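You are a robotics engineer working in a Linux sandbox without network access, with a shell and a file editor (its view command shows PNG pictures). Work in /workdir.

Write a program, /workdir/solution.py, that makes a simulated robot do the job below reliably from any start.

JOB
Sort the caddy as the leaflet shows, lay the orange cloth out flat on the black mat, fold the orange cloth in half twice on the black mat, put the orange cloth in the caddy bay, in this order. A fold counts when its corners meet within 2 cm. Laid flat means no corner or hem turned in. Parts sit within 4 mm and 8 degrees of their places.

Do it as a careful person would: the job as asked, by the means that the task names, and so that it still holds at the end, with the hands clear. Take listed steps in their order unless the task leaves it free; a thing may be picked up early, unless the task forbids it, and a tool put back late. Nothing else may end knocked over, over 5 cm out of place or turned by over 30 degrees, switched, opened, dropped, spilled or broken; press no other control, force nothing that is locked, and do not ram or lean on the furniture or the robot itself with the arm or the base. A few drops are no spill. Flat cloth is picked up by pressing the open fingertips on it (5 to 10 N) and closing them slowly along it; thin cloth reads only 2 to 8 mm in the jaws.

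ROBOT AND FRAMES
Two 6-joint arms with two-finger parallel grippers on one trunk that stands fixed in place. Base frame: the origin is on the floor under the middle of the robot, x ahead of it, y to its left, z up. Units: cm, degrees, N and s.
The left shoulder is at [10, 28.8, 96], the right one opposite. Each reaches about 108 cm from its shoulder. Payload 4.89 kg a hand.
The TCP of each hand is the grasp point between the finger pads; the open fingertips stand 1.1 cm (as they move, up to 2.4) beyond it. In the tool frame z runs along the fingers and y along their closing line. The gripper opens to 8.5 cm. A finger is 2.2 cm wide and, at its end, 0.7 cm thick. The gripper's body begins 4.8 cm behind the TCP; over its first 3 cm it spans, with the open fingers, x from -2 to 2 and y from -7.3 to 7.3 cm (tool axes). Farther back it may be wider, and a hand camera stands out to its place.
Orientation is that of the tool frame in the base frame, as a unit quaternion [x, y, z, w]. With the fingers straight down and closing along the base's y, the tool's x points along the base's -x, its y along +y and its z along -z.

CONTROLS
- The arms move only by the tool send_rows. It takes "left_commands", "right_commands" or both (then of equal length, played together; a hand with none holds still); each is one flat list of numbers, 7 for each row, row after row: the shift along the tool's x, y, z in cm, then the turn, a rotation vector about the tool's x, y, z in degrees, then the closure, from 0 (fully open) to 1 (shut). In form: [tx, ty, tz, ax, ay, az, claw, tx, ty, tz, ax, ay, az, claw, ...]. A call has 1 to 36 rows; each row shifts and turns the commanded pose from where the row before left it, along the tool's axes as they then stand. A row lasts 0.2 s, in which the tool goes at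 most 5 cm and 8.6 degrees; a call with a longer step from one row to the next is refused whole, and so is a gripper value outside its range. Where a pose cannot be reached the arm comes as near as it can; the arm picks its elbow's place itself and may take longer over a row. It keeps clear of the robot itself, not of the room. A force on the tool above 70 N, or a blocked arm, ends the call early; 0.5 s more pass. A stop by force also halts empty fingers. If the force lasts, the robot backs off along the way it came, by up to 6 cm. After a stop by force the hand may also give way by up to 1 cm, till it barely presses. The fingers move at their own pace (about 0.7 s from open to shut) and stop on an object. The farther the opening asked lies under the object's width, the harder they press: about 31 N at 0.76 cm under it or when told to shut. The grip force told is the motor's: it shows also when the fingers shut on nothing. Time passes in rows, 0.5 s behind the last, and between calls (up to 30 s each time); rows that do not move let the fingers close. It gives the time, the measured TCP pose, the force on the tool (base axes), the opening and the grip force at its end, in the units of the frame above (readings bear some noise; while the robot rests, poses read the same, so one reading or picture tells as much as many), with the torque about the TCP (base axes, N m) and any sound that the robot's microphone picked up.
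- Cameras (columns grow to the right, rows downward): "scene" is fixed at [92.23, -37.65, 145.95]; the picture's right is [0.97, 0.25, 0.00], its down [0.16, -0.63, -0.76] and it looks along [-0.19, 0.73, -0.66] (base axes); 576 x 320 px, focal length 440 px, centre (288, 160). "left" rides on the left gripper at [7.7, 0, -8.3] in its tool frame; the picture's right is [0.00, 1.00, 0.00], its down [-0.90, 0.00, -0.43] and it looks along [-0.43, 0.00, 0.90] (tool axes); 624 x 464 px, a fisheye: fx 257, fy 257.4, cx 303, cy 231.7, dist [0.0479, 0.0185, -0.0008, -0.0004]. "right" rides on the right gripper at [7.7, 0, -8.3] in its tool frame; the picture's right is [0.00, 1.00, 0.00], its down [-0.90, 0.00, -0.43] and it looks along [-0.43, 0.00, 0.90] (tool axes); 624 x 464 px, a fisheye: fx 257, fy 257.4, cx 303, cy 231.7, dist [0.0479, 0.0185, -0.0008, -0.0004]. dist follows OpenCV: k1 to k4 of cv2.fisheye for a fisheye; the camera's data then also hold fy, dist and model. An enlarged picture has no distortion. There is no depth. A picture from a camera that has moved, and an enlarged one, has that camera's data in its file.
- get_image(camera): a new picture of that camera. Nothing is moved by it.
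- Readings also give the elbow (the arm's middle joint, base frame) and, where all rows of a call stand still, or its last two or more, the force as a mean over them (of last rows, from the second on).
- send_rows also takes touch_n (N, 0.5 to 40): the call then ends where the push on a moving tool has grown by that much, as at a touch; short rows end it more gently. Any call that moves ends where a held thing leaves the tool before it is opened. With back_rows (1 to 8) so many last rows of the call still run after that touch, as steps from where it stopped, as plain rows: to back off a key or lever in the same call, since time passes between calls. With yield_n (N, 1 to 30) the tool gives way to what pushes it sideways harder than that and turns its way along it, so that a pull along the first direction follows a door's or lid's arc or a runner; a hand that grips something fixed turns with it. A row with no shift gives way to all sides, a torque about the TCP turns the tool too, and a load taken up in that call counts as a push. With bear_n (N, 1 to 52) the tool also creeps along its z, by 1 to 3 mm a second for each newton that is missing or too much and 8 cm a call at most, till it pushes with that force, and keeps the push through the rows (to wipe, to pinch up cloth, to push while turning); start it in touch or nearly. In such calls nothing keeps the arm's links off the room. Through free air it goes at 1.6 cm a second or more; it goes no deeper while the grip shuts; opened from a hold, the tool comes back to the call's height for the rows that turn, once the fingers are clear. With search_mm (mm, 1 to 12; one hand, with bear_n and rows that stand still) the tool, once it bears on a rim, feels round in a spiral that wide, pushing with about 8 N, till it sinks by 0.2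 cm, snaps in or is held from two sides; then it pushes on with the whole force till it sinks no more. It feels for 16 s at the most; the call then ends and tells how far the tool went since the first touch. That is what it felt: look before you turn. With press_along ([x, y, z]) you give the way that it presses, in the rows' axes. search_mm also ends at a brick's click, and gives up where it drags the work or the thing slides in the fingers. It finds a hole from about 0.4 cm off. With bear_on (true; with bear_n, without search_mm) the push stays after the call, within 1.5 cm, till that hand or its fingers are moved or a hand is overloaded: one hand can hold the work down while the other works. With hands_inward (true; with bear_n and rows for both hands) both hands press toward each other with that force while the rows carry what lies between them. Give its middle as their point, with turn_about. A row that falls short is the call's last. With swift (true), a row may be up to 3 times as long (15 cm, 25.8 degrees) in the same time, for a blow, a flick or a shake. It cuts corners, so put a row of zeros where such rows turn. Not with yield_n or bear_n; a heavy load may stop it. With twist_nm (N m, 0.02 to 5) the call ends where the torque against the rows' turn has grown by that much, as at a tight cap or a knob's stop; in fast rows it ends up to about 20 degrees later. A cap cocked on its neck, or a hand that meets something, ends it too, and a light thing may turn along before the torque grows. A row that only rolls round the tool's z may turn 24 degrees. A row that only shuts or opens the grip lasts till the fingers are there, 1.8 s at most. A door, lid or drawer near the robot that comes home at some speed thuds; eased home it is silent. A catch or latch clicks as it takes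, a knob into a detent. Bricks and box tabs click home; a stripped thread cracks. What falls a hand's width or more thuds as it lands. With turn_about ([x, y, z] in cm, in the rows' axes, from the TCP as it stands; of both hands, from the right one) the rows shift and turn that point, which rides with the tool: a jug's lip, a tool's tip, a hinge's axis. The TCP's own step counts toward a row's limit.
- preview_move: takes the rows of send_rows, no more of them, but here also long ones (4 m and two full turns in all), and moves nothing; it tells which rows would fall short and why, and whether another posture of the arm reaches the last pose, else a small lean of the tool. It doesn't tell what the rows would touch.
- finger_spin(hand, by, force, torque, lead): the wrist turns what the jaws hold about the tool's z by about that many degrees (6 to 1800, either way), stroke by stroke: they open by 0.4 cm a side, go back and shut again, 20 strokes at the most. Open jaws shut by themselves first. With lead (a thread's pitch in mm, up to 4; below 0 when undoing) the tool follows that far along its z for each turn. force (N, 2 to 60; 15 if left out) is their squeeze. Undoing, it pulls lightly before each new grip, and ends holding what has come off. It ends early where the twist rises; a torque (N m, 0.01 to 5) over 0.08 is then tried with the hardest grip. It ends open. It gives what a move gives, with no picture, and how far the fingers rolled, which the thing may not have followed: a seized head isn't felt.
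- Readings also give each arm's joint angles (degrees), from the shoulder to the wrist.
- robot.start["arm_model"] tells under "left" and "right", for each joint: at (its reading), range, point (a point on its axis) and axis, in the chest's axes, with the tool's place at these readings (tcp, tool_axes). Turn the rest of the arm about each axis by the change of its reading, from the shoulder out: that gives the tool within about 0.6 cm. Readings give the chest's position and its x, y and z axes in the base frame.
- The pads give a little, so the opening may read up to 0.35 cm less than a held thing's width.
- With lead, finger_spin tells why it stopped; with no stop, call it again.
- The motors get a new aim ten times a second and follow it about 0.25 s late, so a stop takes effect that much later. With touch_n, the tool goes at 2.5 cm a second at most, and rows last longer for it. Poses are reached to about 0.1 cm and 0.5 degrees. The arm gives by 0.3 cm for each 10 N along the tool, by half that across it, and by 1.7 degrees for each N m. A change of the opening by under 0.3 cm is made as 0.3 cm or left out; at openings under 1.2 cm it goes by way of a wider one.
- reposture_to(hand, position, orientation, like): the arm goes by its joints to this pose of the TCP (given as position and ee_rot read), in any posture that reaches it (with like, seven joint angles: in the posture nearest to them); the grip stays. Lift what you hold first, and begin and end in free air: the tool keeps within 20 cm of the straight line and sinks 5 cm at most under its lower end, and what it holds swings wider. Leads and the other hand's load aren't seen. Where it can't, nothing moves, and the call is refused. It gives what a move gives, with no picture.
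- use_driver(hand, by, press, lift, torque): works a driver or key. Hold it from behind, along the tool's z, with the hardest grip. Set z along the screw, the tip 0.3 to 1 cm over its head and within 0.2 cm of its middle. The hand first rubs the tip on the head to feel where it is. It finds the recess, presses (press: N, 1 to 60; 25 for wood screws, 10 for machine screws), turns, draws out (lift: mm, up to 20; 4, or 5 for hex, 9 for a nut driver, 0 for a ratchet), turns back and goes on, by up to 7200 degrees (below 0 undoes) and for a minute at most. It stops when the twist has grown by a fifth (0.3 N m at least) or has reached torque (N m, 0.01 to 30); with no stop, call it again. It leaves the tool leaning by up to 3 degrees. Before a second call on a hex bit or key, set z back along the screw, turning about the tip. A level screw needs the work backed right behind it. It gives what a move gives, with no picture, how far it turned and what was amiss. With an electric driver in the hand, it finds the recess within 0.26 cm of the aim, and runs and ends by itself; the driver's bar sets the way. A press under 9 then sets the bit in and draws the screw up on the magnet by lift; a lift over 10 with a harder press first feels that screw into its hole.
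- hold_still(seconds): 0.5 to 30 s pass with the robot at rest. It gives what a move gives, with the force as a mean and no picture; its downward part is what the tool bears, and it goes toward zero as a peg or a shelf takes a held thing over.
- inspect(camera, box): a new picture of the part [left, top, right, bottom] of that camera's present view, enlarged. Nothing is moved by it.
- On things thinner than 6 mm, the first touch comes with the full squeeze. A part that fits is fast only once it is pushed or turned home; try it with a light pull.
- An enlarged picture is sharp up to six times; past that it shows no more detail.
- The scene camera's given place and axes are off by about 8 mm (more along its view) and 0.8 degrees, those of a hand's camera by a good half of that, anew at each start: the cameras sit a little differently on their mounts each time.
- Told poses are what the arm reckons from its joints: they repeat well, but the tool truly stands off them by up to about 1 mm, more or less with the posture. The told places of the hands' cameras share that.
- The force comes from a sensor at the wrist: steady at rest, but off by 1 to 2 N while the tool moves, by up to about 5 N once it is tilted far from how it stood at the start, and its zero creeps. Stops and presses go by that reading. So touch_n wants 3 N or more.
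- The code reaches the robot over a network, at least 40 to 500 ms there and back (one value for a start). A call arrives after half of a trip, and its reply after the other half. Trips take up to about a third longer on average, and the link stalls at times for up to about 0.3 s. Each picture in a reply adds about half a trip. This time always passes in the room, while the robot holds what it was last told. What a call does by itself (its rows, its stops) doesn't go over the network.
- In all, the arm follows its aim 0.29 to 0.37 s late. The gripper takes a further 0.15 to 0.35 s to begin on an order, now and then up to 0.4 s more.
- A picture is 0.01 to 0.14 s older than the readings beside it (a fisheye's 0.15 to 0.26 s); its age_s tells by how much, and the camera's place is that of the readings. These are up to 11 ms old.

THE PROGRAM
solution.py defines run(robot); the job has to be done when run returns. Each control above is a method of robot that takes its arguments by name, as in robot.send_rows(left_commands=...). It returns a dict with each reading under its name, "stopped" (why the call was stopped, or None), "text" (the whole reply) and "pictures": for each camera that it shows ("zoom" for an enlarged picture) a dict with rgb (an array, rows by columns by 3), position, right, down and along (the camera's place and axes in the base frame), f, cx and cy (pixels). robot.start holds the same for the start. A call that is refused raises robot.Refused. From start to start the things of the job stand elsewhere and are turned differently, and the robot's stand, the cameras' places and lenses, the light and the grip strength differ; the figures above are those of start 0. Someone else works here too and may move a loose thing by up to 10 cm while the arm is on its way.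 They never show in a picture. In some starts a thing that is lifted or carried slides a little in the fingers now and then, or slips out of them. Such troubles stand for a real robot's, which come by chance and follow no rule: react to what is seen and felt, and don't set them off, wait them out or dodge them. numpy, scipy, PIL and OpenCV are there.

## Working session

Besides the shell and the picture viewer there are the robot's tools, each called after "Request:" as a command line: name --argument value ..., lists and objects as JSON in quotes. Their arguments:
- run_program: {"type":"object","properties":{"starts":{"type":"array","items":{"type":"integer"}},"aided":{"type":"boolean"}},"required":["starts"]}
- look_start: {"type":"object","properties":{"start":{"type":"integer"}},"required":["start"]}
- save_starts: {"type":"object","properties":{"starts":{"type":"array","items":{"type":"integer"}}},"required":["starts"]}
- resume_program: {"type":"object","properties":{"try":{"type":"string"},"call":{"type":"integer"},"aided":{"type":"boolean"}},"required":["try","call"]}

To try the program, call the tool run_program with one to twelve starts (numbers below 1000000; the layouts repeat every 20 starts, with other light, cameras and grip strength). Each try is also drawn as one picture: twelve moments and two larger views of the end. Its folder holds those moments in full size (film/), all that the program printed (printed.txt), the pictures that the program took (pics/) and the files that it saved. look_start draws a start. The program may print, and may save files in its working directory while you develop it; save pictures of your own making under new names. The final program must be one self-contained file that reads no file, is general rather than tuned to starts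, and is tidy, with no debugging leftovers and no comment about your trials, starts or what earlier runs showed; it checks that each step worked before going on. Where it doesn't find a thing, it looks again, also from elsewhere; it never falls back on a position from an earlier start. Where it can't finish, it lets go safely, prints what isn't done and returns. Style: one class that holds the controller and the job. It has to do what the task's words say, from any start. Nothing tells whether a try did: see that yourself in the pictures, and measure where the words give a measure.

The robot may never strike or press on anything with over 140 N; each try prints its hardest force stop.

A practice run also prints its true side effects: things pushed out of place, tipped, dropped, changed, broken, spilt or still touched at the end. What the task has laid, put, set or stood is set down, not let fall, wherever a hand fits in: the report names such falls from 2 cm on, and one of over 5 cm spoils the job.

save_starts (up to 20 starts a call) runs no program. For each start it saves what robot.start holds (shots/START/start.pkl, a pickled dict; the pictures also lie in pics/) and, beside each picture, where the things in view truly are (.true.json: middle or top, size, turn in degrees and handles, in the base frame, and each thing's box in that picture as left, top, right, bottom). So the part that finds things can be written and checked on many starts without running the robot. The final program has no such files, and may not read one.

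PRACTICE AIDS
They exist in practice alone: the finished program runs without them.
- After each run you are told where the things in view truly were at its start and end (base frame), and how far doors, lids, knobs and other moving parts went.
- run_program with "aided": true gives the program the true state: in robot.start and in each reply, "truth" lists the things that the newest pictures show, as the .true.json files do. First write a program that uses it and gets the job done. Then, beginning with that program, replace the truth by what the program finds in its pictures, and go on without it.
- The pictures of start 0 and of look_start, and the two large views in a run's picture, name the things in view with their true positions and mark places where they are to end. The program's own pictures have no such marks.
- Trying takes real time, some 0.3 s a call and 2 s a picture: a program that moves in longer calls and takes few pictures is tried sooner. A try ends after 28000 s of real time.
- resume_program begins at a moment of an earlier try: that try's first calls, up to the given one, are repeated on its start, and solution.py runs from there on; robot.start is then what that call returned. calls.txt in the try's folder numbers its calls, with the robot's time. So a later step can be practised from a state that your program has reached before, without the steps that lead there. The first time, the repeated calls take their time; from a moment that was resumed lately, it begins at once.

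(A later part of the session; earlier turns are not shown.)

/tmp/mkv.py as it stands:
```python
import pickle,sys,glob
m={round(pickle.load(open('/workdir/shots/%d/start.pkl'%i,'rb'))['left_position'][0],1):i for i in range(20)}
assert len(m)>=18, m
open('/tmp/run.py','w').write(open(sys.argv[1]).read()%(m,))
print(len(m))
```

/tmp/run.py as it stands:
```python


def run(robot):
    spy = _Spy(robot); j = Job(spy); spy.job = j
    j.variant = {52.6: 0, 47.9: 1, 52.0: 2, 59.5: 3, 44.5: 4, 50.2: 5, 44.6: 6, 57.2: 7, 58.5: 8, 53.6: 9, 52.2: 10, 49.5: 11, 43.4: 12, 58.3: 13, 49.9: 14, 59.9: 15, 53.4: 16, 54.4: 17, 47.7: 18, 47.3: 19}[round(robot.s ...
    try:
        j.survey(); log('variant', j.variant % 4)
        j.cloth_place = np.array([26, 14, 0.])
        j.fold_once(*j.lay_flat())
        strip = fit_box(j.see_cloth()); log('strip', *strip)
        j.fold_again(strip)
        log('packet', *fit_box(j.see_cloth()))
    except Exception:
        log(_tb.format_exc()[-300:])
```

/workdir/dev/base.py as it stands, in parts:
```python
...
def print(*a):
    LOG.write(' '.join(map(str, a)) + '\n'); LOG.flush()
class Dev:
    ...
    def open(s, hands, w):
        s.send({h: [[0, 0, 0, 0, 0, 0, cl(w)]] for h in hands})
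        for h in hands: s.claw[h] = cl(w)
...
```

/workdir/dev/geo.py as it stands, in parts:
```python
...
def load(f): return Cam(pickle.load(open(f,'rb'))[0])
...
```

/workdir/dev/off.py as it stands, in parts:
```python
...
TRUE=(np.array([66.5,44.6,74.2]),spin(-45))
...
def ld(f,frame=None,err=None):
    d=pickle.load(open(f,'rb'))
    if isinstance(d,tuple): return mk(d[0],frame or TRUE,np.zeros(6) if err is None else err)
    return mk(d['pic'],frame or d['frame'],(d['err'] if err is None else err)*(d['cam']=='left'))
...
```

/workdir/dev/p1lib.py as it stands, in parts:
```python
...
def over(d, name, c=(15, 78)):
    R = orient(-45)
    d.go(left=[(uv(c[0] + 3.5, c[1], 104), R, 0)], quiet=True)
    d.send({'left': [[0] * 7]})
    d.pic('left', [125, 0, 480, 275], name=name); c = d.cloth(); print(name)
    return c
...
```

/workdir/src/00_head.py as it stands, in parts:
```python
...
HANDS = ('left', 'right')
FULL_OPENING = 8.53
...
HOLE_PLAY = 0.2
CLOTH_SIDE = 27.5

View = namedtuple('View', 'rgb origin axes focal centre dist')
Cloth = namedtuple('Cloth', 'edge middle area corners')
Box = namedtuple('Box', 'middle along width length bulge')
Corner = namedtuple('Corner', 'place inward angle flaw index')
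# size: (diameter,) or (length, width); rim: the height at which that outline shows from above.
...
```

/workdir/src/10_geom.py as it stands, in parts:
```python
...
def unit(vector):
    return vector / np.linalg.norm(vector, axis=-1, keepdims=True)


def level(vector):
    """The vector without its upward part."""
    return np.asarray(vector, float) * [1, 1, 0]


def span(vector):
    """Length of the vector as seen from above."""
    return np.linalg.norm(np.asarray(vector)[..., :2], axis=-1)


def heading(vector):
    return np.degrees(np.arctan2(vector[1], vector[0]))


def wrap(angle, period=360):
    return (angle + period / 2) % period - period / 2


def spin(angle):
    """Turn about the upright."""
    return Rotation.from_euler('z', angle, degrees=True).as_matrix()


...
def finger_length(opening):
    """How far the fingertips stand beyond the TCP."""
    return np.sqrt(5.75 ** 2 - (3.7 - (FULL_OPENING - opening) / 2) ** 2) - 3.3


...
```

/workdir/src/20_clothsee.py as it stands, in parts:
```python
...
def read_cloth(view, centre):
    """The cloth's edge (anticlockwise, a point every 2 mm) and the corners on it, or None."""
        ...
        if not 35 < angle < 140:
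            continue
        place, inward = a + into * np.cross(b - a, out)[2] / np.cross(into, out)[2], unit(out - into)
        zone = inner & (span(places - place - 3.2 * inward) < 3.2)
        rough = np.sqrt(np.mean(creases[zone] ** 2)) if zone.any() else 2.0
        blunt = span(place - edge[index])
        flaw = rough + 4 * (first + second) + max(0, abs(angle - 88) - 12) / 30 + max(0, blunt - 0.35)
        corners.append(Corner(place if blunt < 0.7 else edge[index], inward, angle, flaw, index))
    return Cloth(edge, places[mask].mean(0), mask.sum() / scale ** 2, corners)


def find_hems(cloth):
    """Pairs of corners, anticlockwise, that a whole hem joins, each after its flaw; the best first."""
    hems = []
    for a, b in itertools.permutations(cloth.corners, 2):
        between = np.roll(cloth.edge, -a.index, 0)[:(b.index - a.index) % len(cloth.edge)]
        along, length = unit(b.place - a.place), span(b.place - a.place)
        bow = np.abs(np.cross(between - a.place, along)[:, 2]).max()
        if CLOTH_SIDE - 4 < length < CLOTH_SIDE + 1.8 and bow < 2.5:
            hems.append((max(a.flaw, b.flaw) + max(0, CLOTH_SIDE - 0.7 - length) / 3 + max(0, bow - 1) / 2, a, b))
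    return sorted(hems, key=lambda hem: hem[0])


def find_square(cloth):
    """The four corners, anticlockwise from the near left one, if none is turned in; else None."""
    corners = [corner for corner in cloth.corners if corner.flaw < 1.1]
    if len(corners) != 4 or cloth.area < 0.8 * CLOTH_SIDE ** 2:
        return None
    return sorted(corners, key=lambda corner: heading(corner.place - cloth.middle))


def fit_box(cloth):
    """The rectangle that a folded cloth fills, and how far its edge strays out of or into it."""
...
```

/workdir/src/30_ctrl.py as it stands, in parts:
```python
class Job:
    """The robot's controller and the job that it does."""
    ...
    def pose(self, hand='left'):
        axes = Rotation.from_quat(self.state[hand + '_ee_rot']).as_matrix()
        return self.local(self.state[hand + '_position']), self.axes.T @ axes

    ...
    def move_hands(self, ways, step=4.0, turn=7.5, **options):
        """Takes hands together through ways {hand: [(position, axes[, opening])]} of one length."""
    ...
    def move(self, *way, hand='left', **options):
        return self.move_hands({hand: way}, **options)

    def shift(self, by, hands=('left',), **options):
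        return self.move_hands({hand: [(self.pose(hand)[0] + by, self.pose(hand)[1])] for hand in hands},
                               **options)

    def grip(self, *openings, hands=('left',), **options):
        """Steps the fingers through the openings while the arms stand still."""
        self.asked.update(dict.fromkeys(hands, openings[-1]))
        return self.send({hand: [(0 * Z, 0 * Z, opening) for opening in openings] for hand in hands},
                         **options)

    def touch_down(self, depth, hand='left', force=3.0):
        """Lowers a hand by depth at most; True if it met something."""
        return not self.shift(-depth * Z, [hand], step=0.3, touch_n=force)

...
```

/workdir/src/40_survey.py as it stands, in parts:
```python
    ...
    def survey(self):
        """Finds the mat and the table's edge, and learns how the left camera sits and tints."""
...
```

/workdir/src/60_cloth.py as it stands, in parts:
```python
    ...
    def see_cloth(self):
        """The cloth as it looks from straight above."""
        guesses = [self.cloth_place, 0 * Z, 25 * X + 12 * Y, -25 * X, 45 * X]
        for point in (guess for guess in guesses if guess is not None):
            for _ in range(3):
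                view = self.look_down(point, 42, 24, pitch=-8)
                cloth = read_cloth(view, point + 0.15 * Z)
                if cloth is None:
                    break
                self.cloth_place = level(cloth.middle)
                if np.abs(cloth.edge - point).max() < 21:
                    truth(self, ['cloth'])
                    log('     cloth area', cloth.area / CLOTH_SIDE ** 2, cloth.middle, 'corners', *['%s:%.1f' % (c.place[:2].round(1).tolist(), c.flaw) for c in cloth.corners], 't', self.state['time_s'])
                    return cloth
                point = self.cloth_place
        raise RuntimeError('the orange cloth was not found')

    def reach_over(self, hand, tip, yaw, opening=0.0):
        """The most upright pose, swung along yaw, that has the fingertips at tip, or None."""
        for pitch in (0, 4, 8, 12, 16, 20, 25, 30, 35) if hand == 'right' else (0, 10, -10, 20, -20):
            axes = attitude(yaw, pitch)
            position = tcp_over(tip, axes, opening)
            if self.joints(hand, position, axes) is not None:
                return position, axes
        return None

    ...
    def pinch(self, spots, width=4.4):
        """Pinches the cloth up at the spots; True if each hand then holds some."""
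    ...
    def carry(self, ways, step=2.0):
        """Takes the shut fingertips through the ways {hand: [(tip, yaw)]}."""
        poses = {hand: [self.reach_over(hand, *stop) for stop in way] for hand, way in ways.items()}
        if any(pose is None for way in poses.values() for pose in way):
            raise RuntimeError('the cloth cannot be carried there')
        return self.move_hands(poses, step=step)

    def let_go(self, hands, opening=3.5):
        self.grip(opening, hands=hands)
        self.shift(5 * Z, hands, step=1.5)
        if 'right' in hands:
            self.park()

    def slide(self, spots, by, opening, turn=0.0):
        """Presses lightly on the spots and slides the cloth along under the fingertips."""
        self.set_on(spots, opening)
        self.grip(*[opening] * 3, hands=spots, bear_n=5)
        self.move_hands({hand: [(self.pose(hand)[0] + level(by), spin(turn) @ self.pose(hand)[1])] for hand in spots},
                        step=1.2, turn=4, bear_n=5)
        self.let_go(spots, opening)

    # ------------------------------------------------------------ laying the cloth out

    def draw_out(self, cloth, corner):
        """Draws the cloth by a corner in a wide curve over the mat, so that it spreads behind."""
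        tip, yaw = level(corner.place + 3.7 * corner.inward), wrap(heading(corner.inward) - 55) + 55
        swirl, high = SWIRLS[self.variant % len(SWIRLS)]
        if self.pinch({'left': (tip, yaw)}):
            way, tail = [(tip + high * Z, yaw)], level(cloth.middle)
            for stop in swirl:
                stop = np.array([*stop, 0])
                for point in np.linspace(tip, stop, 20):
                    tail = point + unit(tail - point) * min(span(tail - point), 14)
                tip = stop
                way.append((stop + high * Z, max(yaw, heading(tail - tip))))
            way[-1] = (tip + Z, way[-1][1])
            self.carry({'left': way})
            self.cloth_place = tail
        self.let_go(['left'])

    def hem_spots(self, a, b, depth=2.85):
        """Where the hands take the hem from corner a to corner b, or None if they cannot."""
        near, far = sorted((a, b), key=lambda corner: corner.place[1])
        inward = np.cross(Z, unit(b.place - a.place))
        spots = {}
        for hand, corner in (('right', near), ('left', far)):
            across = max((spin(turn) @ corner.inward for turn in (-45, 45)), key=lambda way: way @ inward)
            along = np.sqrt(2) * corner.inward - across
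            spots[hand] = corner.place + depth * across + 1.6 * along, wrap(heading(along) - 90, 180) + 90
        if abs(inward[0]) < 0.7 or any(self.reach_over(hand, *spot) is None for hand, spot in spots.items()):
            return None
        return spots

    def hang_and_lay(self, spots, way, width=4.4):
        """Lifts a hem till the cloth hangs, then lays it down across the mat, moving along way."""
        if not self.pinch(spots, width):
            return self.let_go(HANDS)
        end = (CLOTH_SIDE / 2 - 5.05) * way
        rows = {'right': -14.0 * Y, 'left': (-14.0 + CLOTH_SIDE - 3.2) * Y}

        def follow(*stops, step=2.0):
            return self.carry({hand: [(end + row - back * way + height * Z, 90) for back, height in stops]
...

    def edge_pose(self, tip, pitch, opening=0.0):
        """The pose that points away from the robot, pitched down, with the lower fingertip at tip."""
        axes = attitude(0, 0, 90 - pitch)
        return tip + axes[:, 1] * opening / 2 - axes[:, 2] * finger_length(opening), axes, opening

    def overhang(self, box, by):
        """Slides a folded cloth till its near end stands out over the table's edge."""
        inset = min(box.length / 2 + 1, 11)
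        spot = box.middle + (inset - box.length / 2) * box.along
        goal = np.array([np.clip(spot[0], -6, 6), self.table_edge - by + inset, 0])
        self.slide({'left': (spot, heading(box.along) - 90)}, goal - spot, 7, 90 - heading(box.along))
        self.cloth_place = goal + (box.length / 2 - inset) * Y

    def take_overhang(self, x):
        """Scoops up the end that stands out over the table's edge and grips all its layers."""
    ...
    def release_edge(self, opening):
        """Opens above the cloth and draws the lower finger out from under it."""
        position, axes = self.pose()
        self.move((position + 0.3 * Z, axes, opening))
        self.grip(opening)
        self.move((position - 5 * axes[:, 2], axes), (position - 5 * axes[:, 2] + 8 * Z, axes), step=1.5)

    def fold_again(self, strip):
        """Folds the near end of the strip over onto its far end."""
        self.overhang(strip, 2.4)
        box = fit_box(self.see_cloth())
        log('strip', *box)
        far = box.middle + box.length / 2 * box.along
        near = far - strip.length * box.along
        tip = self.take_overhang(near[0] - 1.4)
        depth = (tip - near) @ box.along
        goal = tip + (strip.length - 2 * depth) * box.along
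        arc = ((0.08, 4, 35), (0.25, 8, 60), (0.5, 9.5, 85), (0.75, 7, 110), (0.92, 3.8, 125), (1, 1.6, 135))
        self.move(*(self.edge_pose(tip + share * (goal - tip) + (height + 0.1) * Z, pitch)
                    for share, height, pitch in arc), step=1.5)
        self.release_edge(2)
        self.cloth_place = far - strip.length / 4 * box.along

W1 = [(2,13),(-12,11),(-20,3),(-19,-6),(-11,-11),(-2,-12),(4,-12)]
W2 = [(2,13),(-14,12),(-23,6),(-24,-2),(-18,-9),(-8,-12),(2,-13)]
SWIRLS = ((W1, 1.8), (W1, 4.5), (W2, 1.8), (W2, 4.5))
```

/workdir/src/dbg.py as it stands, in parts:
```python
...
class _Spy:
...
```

View /workdir/v/m.png

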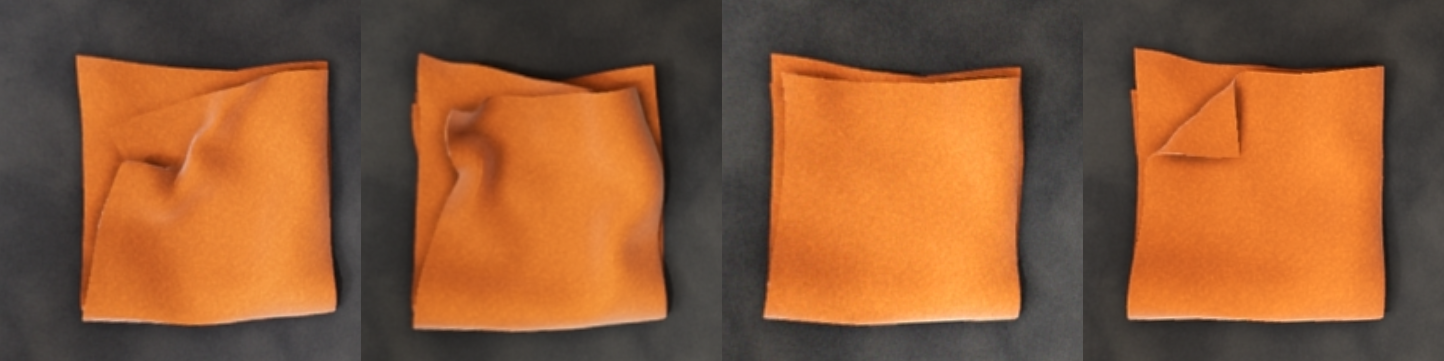

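```bash
cd /workdir && python3 - <<'EOF'
p='src/20_clothsee.py'; s=open(p).read()
s=s.replace("""        if CLOTH_SIDE - 4 < length < CLOTH_SIDE + 1.8 and bow < 2.5:
""","""        if 0.6 * CLOTH_SIDE < length < CLOTH_SIDE + 1.8 and bow < 2.5:
""")
s=s.replace("""    return Cloth(edge, places[mask].mean(0), mask.sum() / scale ** 2, corners)""",
"""    field = ndimage.binary_erosion(inner, iterations=round(1.6 * scale))
    crease = np.percentile(creases[field], 99) if field.any() else np.inf
    return Cloth(edge, places[mask].mean(0), mask.sum() / scale ** 2, corners, crease)""")
open(p,'w').write(s)
p='src/00_head.py'; s=open(p).read()
s=s.replace("'edge middle area corners'","'edge middle area corners crease'").replace("CLOTH_SIDE = 27.5","CLOTH_SIDE = 27.7")
s=s.replace("Corner = namedtuple","Hold = namedtuple('Hold', 'spots way spacing')\nCorner = namedtuple")
open(p,'w').write(s)
p='src/60_cloth.py'; s=open(p).read()
a=s.index("    # ------------------------------------------------------------ laying the cloth out"); b=s.index("    def edge_pose")
s=s[:a]+'''    # ------------------------------------------------------------ laying the cloth out

    def draw_out(self, cloth):
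        """Draws the cloth by a corner in a wide curve over the mat, so that it spreads behind."""
        corner = min(cloth.corners, key=lambda corner: corner.flaw + span(corner.place) / 10)
        tip, yaw = level(corner.place + 3.7 * corner.inward), wrap(heading(corner.inward) - 55) + 55
        if self.pinch({'left': (tip, yaw)}):
            way = [(tip + 4 * Z, yaw)]
            if corner.inward @ unit(tip - CURVE[0][0]) < 0.5:
                way += [(tip + 38 * Z, yaw), (CURVE[0][0] + 26 * X + 36 * Z, 45), (CURVE[0][0] + 16 * X + 20 * Z, 45)]
            self.carry({'left': way + CURVE})
            self.cloth_place = -4 * X
        self.let_go(['left'])

    def plan_hold(self, a, b, depth=2.85):
        """How the hands take the hem from corner a to corner b, or None if they cannot."""
        inward = np.cross(Z, unit(b.place - a.place))
        for right, left, way in ((a, b, X), (b, a, -X)):
            yaw = wrap(heading(left.place - right.place) - 120) + 120
            spots = {}
            for hand, corner in (('right', right), ('left', left)):
                across = max((spin(turn) @ corner.inward for turn in (-45, 45)), key=lambda way: way @ inward)
                along = np.sqrt(2) * corner.inward - across
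                spots[hand] = level(corner.place + depth * across + 1.6 * along), wrap(heading(along) - yaw, 180) + yaw
            if 45 < yaw < 195 and all(self.reach_over(hand, *spot, steepest=25) for hand, spot in spots.items()):
                return Hold(spots, way, min(span(b.place - a.place), CLOTH_SIDE) - 3.3)
        return None

    def hang_and_lay(self, hold, width=4.4):
        """Lifts a hem till the cloth hangs, then lays it down across the mat, trailing behind."""
        if not self.pinch(hold.spots, width):
            return self.let_go(HANDS)
        end = (CLOTH_SIDE / 2 - 5.05) * hold.way - X
        rows = {'right': -14.0 * Y, 'left': (hold.spacing - 14.0) * Y}

        def follow(*stops, step=2.0):
            return self.carry({hand: [(end + row - back * hold.way + height * Z, 90) for back, height in stops]
                               for hand, row in rows.items()}, step)

        self.shift(4 * Z, HANDS, step=1.5)
        follow((9, 21), (22, 28), (30, 25.5), step=2.5)
        log('  hung', self.opening('right'), self.opening('left'))
        follow((24, 21.5), (18, 17.5), (12, 12), (6, 6.5), (0, 2.8), (0, 1.2))
        follow((1.5, 0.25), step=0.4)
        for hand in HANDS:
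            self.touch_down(1.8, hand)
        self.grip(0, 0, 0, hands=HANDS, bear_n=4)
        poses = {hand: self.pose(hand) for hand in HANDS}
        stops = [(opening, opening / 2 + 1.5 * opening / width) for opening in np.linspace(1.4, width, 6)]
        stops += [(width, width / 2 + 2)] * 3
        self.move_hands({hand: [(position + out * hold.way + (finger_length(opening) - finger_length(0)) * Z, axes, opening)
                                for opening, out in stops] for hand, (position, axes) in poses.items()}, bear_n=4)
        self.cloth_place = -2 * Y
        self.let_go(HANDS, width)

    def bring_round(self, cloth, a, b):
        """Turns and slides the whole cloth so that both hands can take the hem from a to b."""
        turn = wrap(90 - heading(b.place - a.place), 180)
        near = min((spin(turn) @ (corner.place - cloth.middle))[1] for corner in (a, b))
        self.cloth_place = (-16 - near) * Y
        self.slide({'left': (cloth.middle, 55 - turn / 2)}, self.cloth_place - cloth.middle, FULL_OPENING, turn)

    def lay_flat(self):
        """Works on the cloth till it lies flat on the mat; returns its corners."""
        last_way, smoothed = 0 * X, True
        for _ in range(self.tries):
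            cloth = self.see_cloth()
            square = find_square(cloth)
            if square:
                places = np.array([corner.place for corner in square])
                sides = span(places - np.roll(places, 1, 0))
                log('square', sides, np.array([c.flaw for c in square]), cloth.area / CLOTH_SIDE ** 2)
                if (sides.min() > CLOTH_SIDE - 1.3 and cloth.area > 0.95 * CLOTH_SIDE ** 2
                        and max(corner.flaw for corner in square) < 0.8):
                    return cloth, square
                hold = self.plan_hold(*(square[1:3] if last_way[0] > 0 else square[::-3]), depth=1.4)
                if hold and not smoothed:
                    log('smooth')
                    self.slide(hold.spots, (CLOTH_SIDE - sides[1::2].min() + 1) * hold.way, 0)
                    smoothed = True
                    continue
            hems = find_hems(cloth)
            holds = [(flaw + 0.7 * (hold.way @ last_way > 0), hold)
                     for flaw, a, b in hems[:4] if (hold := self.plan_hold(a, b))]
            log('hems', np.array([h[0] for h in hems]), 'holds', np.array([h[0] for h in holds]))
            if holds and min(flaw for flaw, _ in holds) < hems[0][0] + 3:
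                hold = min(holds, key=lambda option: option[0])[1]
                log('lay', hold.way[0], hold.spacing)
                self.hang_and_lay(hold)
                last_way, smoothed = hold.way, False
            elif hems and hems[0][0] < 3.5:
                log('bring round')
                self.bring_round(cloth, *hems[0][1:])
            else:
                log('draw out')
                self.draw_out(cloth)
        raise RuntimeError('the cloth would not lie flat')

    # ------------------------------------------------------------ folding

    def fold_once(self, cloth, square):
        """Lifts the cloth along its middle, so that its halves hang together, and lays it over."""
        spots = {}
        for hand, (a, b) in (('right', square[:2]), ('left', square[2:])):
            along = unit(b.place - a.place)
            middle = (a.place + b.place) / 2
            inward = np.cross(Z, along)
            nearest = cloth.edge[span(cloth.edge - middle).argmin()]
            spots[hand] = level(middle + ((nearest - middle) @ inward + 1.6) * inward), wrap(heading(inward) - 90, 180) + 90
        if not self.pinch(spots):
            return self.let_go(HANDS)
        across = np.cross(unit(spots['left'][0] - spots['right'][0]), Z)
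        for stops in (((0, 15), (-6, 17), (-14, 14.5)), ((-6, 10.3), (0, 6.5), (5, 3), (9, 0.6))):
            self.carry({hand: [(place + side * across + height * Z, yaw) for side, height in stops]
                        for hand, (place, yaw) in spots.items()}, step=1.7)
        self.let_go(HANDS, 3)

'''+s[b:]
a=s.index("    def fold_again")
s=s[:a]+'''    def fold_again(self, strip):
        """Folds the near end of the strip over onto its far end."""
        box = fit_box(strip)
        log('strip', *box, strip.crease)
        length = span(box_corner(strip, box, -1, 1) - box_corner(strip, box, -1, -1))
        self.overhang(box, 2.2)
        strip = self.see_cloth()
        box = fit_box(strip)
        far = level(box_corner(strip, box, -1, 1))
        near = far - length * box.along
        tip = self.take_overhang(near[0] + 5)
        depth = (tip - near) @ box.along
        log('fold 2', far, near, depth)
        goal = tip + (length - 2 * depth - 0.9) * box.along
        arc = ((0.08, 4, 35), (0.25, 8, 60), (0.5, 9.5, 85), (0.75, 7, 110), (0.92, 3.8, 125), (1, 1.6, 135))
        self.move(*(self.edge_pose(tip + share * (goal - tip) + (height + 0.1) * Z, pitch)
                    for share, height, pitch in arc), step=1.5)
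        self.release_edge(2)
        self.cloth_place = box.middle + length / 4 * box.along

CURVE = [(np.array(stop[:3], float), stop[3]) for stop in (
    (2, 13, 4, 45), (-12, 11, 4, 45), (-20, 3, 4, 45), (-19, -6, 4, 60), (-11, -11.5, 4, 95), (-2, -13, 3, 125), (4, -13, 1, 145))]
'''
s=s.replace("""    def reach_over(self, hand, tip, yaw, opening=0.0):""","""    def reach_over(self, hand, tip, yaw, opening=0.0, steepest=40):""")
s=s.replace("""        for pitch in (0, 4, 8, 12, 16, 20, 25, 30, 35) if hand""","""        for pitch in range(0, steepest + 1, 4) if hand""")
open(p,'w').write(s)
p='src/20_clothsee.py'; s=open(p).read()
s+='''

def box_corner(cloth, box, side, end):
    """The point of the cloth's edge that reaches farthest into one corner of its box."""
    return cloth.edge[(cloth.edge @ (side * np.cross(box.along, Z) + end * box.along)).argmax()]
'''
open(p,'w').write(s)
p='src/60_cloth.py'; s=open(p).read()
s=s.replace("'t', self.state['time_s'])","'t', self.state['time_s'], 'wall', int(_tm.time()) % 10000)")
open(p,'w').write(s)
EOF
cat > /tmp/run2.py <<'EOF'


def run(robot):
    spy = _Spy(robot); j = Job(spy); spy.job = j
    j.variant = %s[round(robot.start['left_position'][0], 1)]; j.tries = 6; j.drawn = False
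    try:
        j.survey()
        j.cloth_place = np.array([26, 14, 0.])
        j.fold_once(*j.lay_flat())
        j.fold_again(j.see_cloth())
        c = j.see_cloth()
        log('packet', *fit_box(c), c.crease)
    except Exception:
        log(_tb.format_exc()[-300:])
EOF
python3 /tmp/mkv.py /tmp/run2.py; sh mk.sh /tmp/run.py; python3 - <<'EOF'
exec(open('/workdir/dev/off.py').read())
def log(*a): pass
st=pickle.load(open(W+'shots/0/start.pkl','rb'))
class R: start=st
j=Job(R); j.origin,j.axes=TRUE
def rd(f):
    f=W+'runs/026_start'+f+'.pkl'; D=pickle.load(open(f,'rb')); v=ld(f); v=v._replace(rgb=np.clip(v.rgb*D['gains'],0,255).astype(np.uint8)); return read_cloth(v,level(v.origin)+.15*Z)
for f in ('2/p015','3/p014','5/p016','9/p014','2/p013','9/p012','9/p011'):
    c=rd(f); b=fit_box(c); print(f,c.crease,b.bulge,box_corner(c,b,-1,1),box_corner(c,b,-1,-1))
for k in (0,1,4,6,7,10,11):
  for p in ('p009','p010'):
    c=rd('%d/%s'%(k,p)); print(k,p,[(round(f,1),(lambda h:h and (h.way[0],round(h.spacing,1)))(j.plan_hold(a,b))) for f,a,b in find_hems(c)])
for x in (-24,-22): print([j.reach_over('right',np.array([x,-14,z]),90) is not None for z in (21,25.5,28)])
EOF
```

```text
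20
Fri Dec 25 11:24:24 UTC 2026
2/p015 3.5843344877511214 0.7901995887113813 [-3.76  6.86  0.15] [-3.29 -7.77  0.15]
3/p014 3.0847751606513416 0.9125523012515808 [-4.67  6.93  0.15] [-5.13 -8.06  0.15]
5/p016 0.5714975705904024 0.8126847837476303 [-5.28  6.99  0.15] [-5.7  -7.5   0.15]
9/p014 3.61368672366423 0.8362799650600667 [-5.11  7.19  0.15] [-5.5  -7.59  0.15]
2/p013 0.4644483392271205 0.9349434773543503 [-2.58 11.67  0.15] [ -4.48 -16.27   0.15]
9/p012 0.4092596923900614 0.8478872040026193 [-5.32 12.13  0.15] [ -4.76 -15.81   0.15]
9/p011 0.4174391804959908 0.7698849725668495 [-14.74  11.93   0.15] [-14.55 -15.85   0.15]
0 p009 []
0 p010 [(np.float64(2.0), (np.float64(-1.0), np.float64(19.0))), (np.float64(5.1), (np.float64(-1.0), np.float64(14.6))), (np.float64(5.3), None), (np.float64(8.6), (np.float64(1.0), np.float64(14.9)))]
1 p009 []
1 p010 [(np.float64(2.3), (np.float64(-1.0), np.float64(18.8))), (np.float64(5.7), None), (np.float64(6.8), (np.float64(1.0), np.float64(13.5)))]
4 p009 []
4 p010 [(np.float64(1.1), None), (np.float64(2.8), (np.float64(-1.0), np.float64(23.6))), (np.float64(6.9), None)]
6 p009 []
6 p010 [(np.float64(2.6), (np.float64(-1.0), np.float64(19.3))), (np.float64(4.9), (np.float64(-1.0), np.float64(18.6))), (np.float64(6.7), (np.float64(1.0), np.float64(16.7))), (np.float64(6.8), None)]
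7 p009 []
7 p010 [(np.float64(2.3), (np.float64(-1.0), np.float64(18.1))), (np.float64(4.6), (np.float64(-1.0), np.float64(17.4))), (np.float64(6.1), (np.float64(1.0), np.float64(16.0))), (np.float64(6.6), None)]
10 p009 []
10 p010 [(np.float64(3.0), None), (np.float64(4.4), (np.float64(-1.0), np.float64(18.1))), (np.float64(5.9), (np.float64(1.0), np.float64(17.0))), (np.float64(5.9), None)]
11 p009 []
11 p010 [(np.float64(2.9), (np.float64(-1.0), np.float64(17.6))), (np.float64(6.6), None), (np.float64(6.9), (np.float64(-1.0), np.float64(16.6))), (np.float64(7.4), (np.float64(1.0), np.float64(14.4)))]
[True, True, True]
[True, True, True]
```

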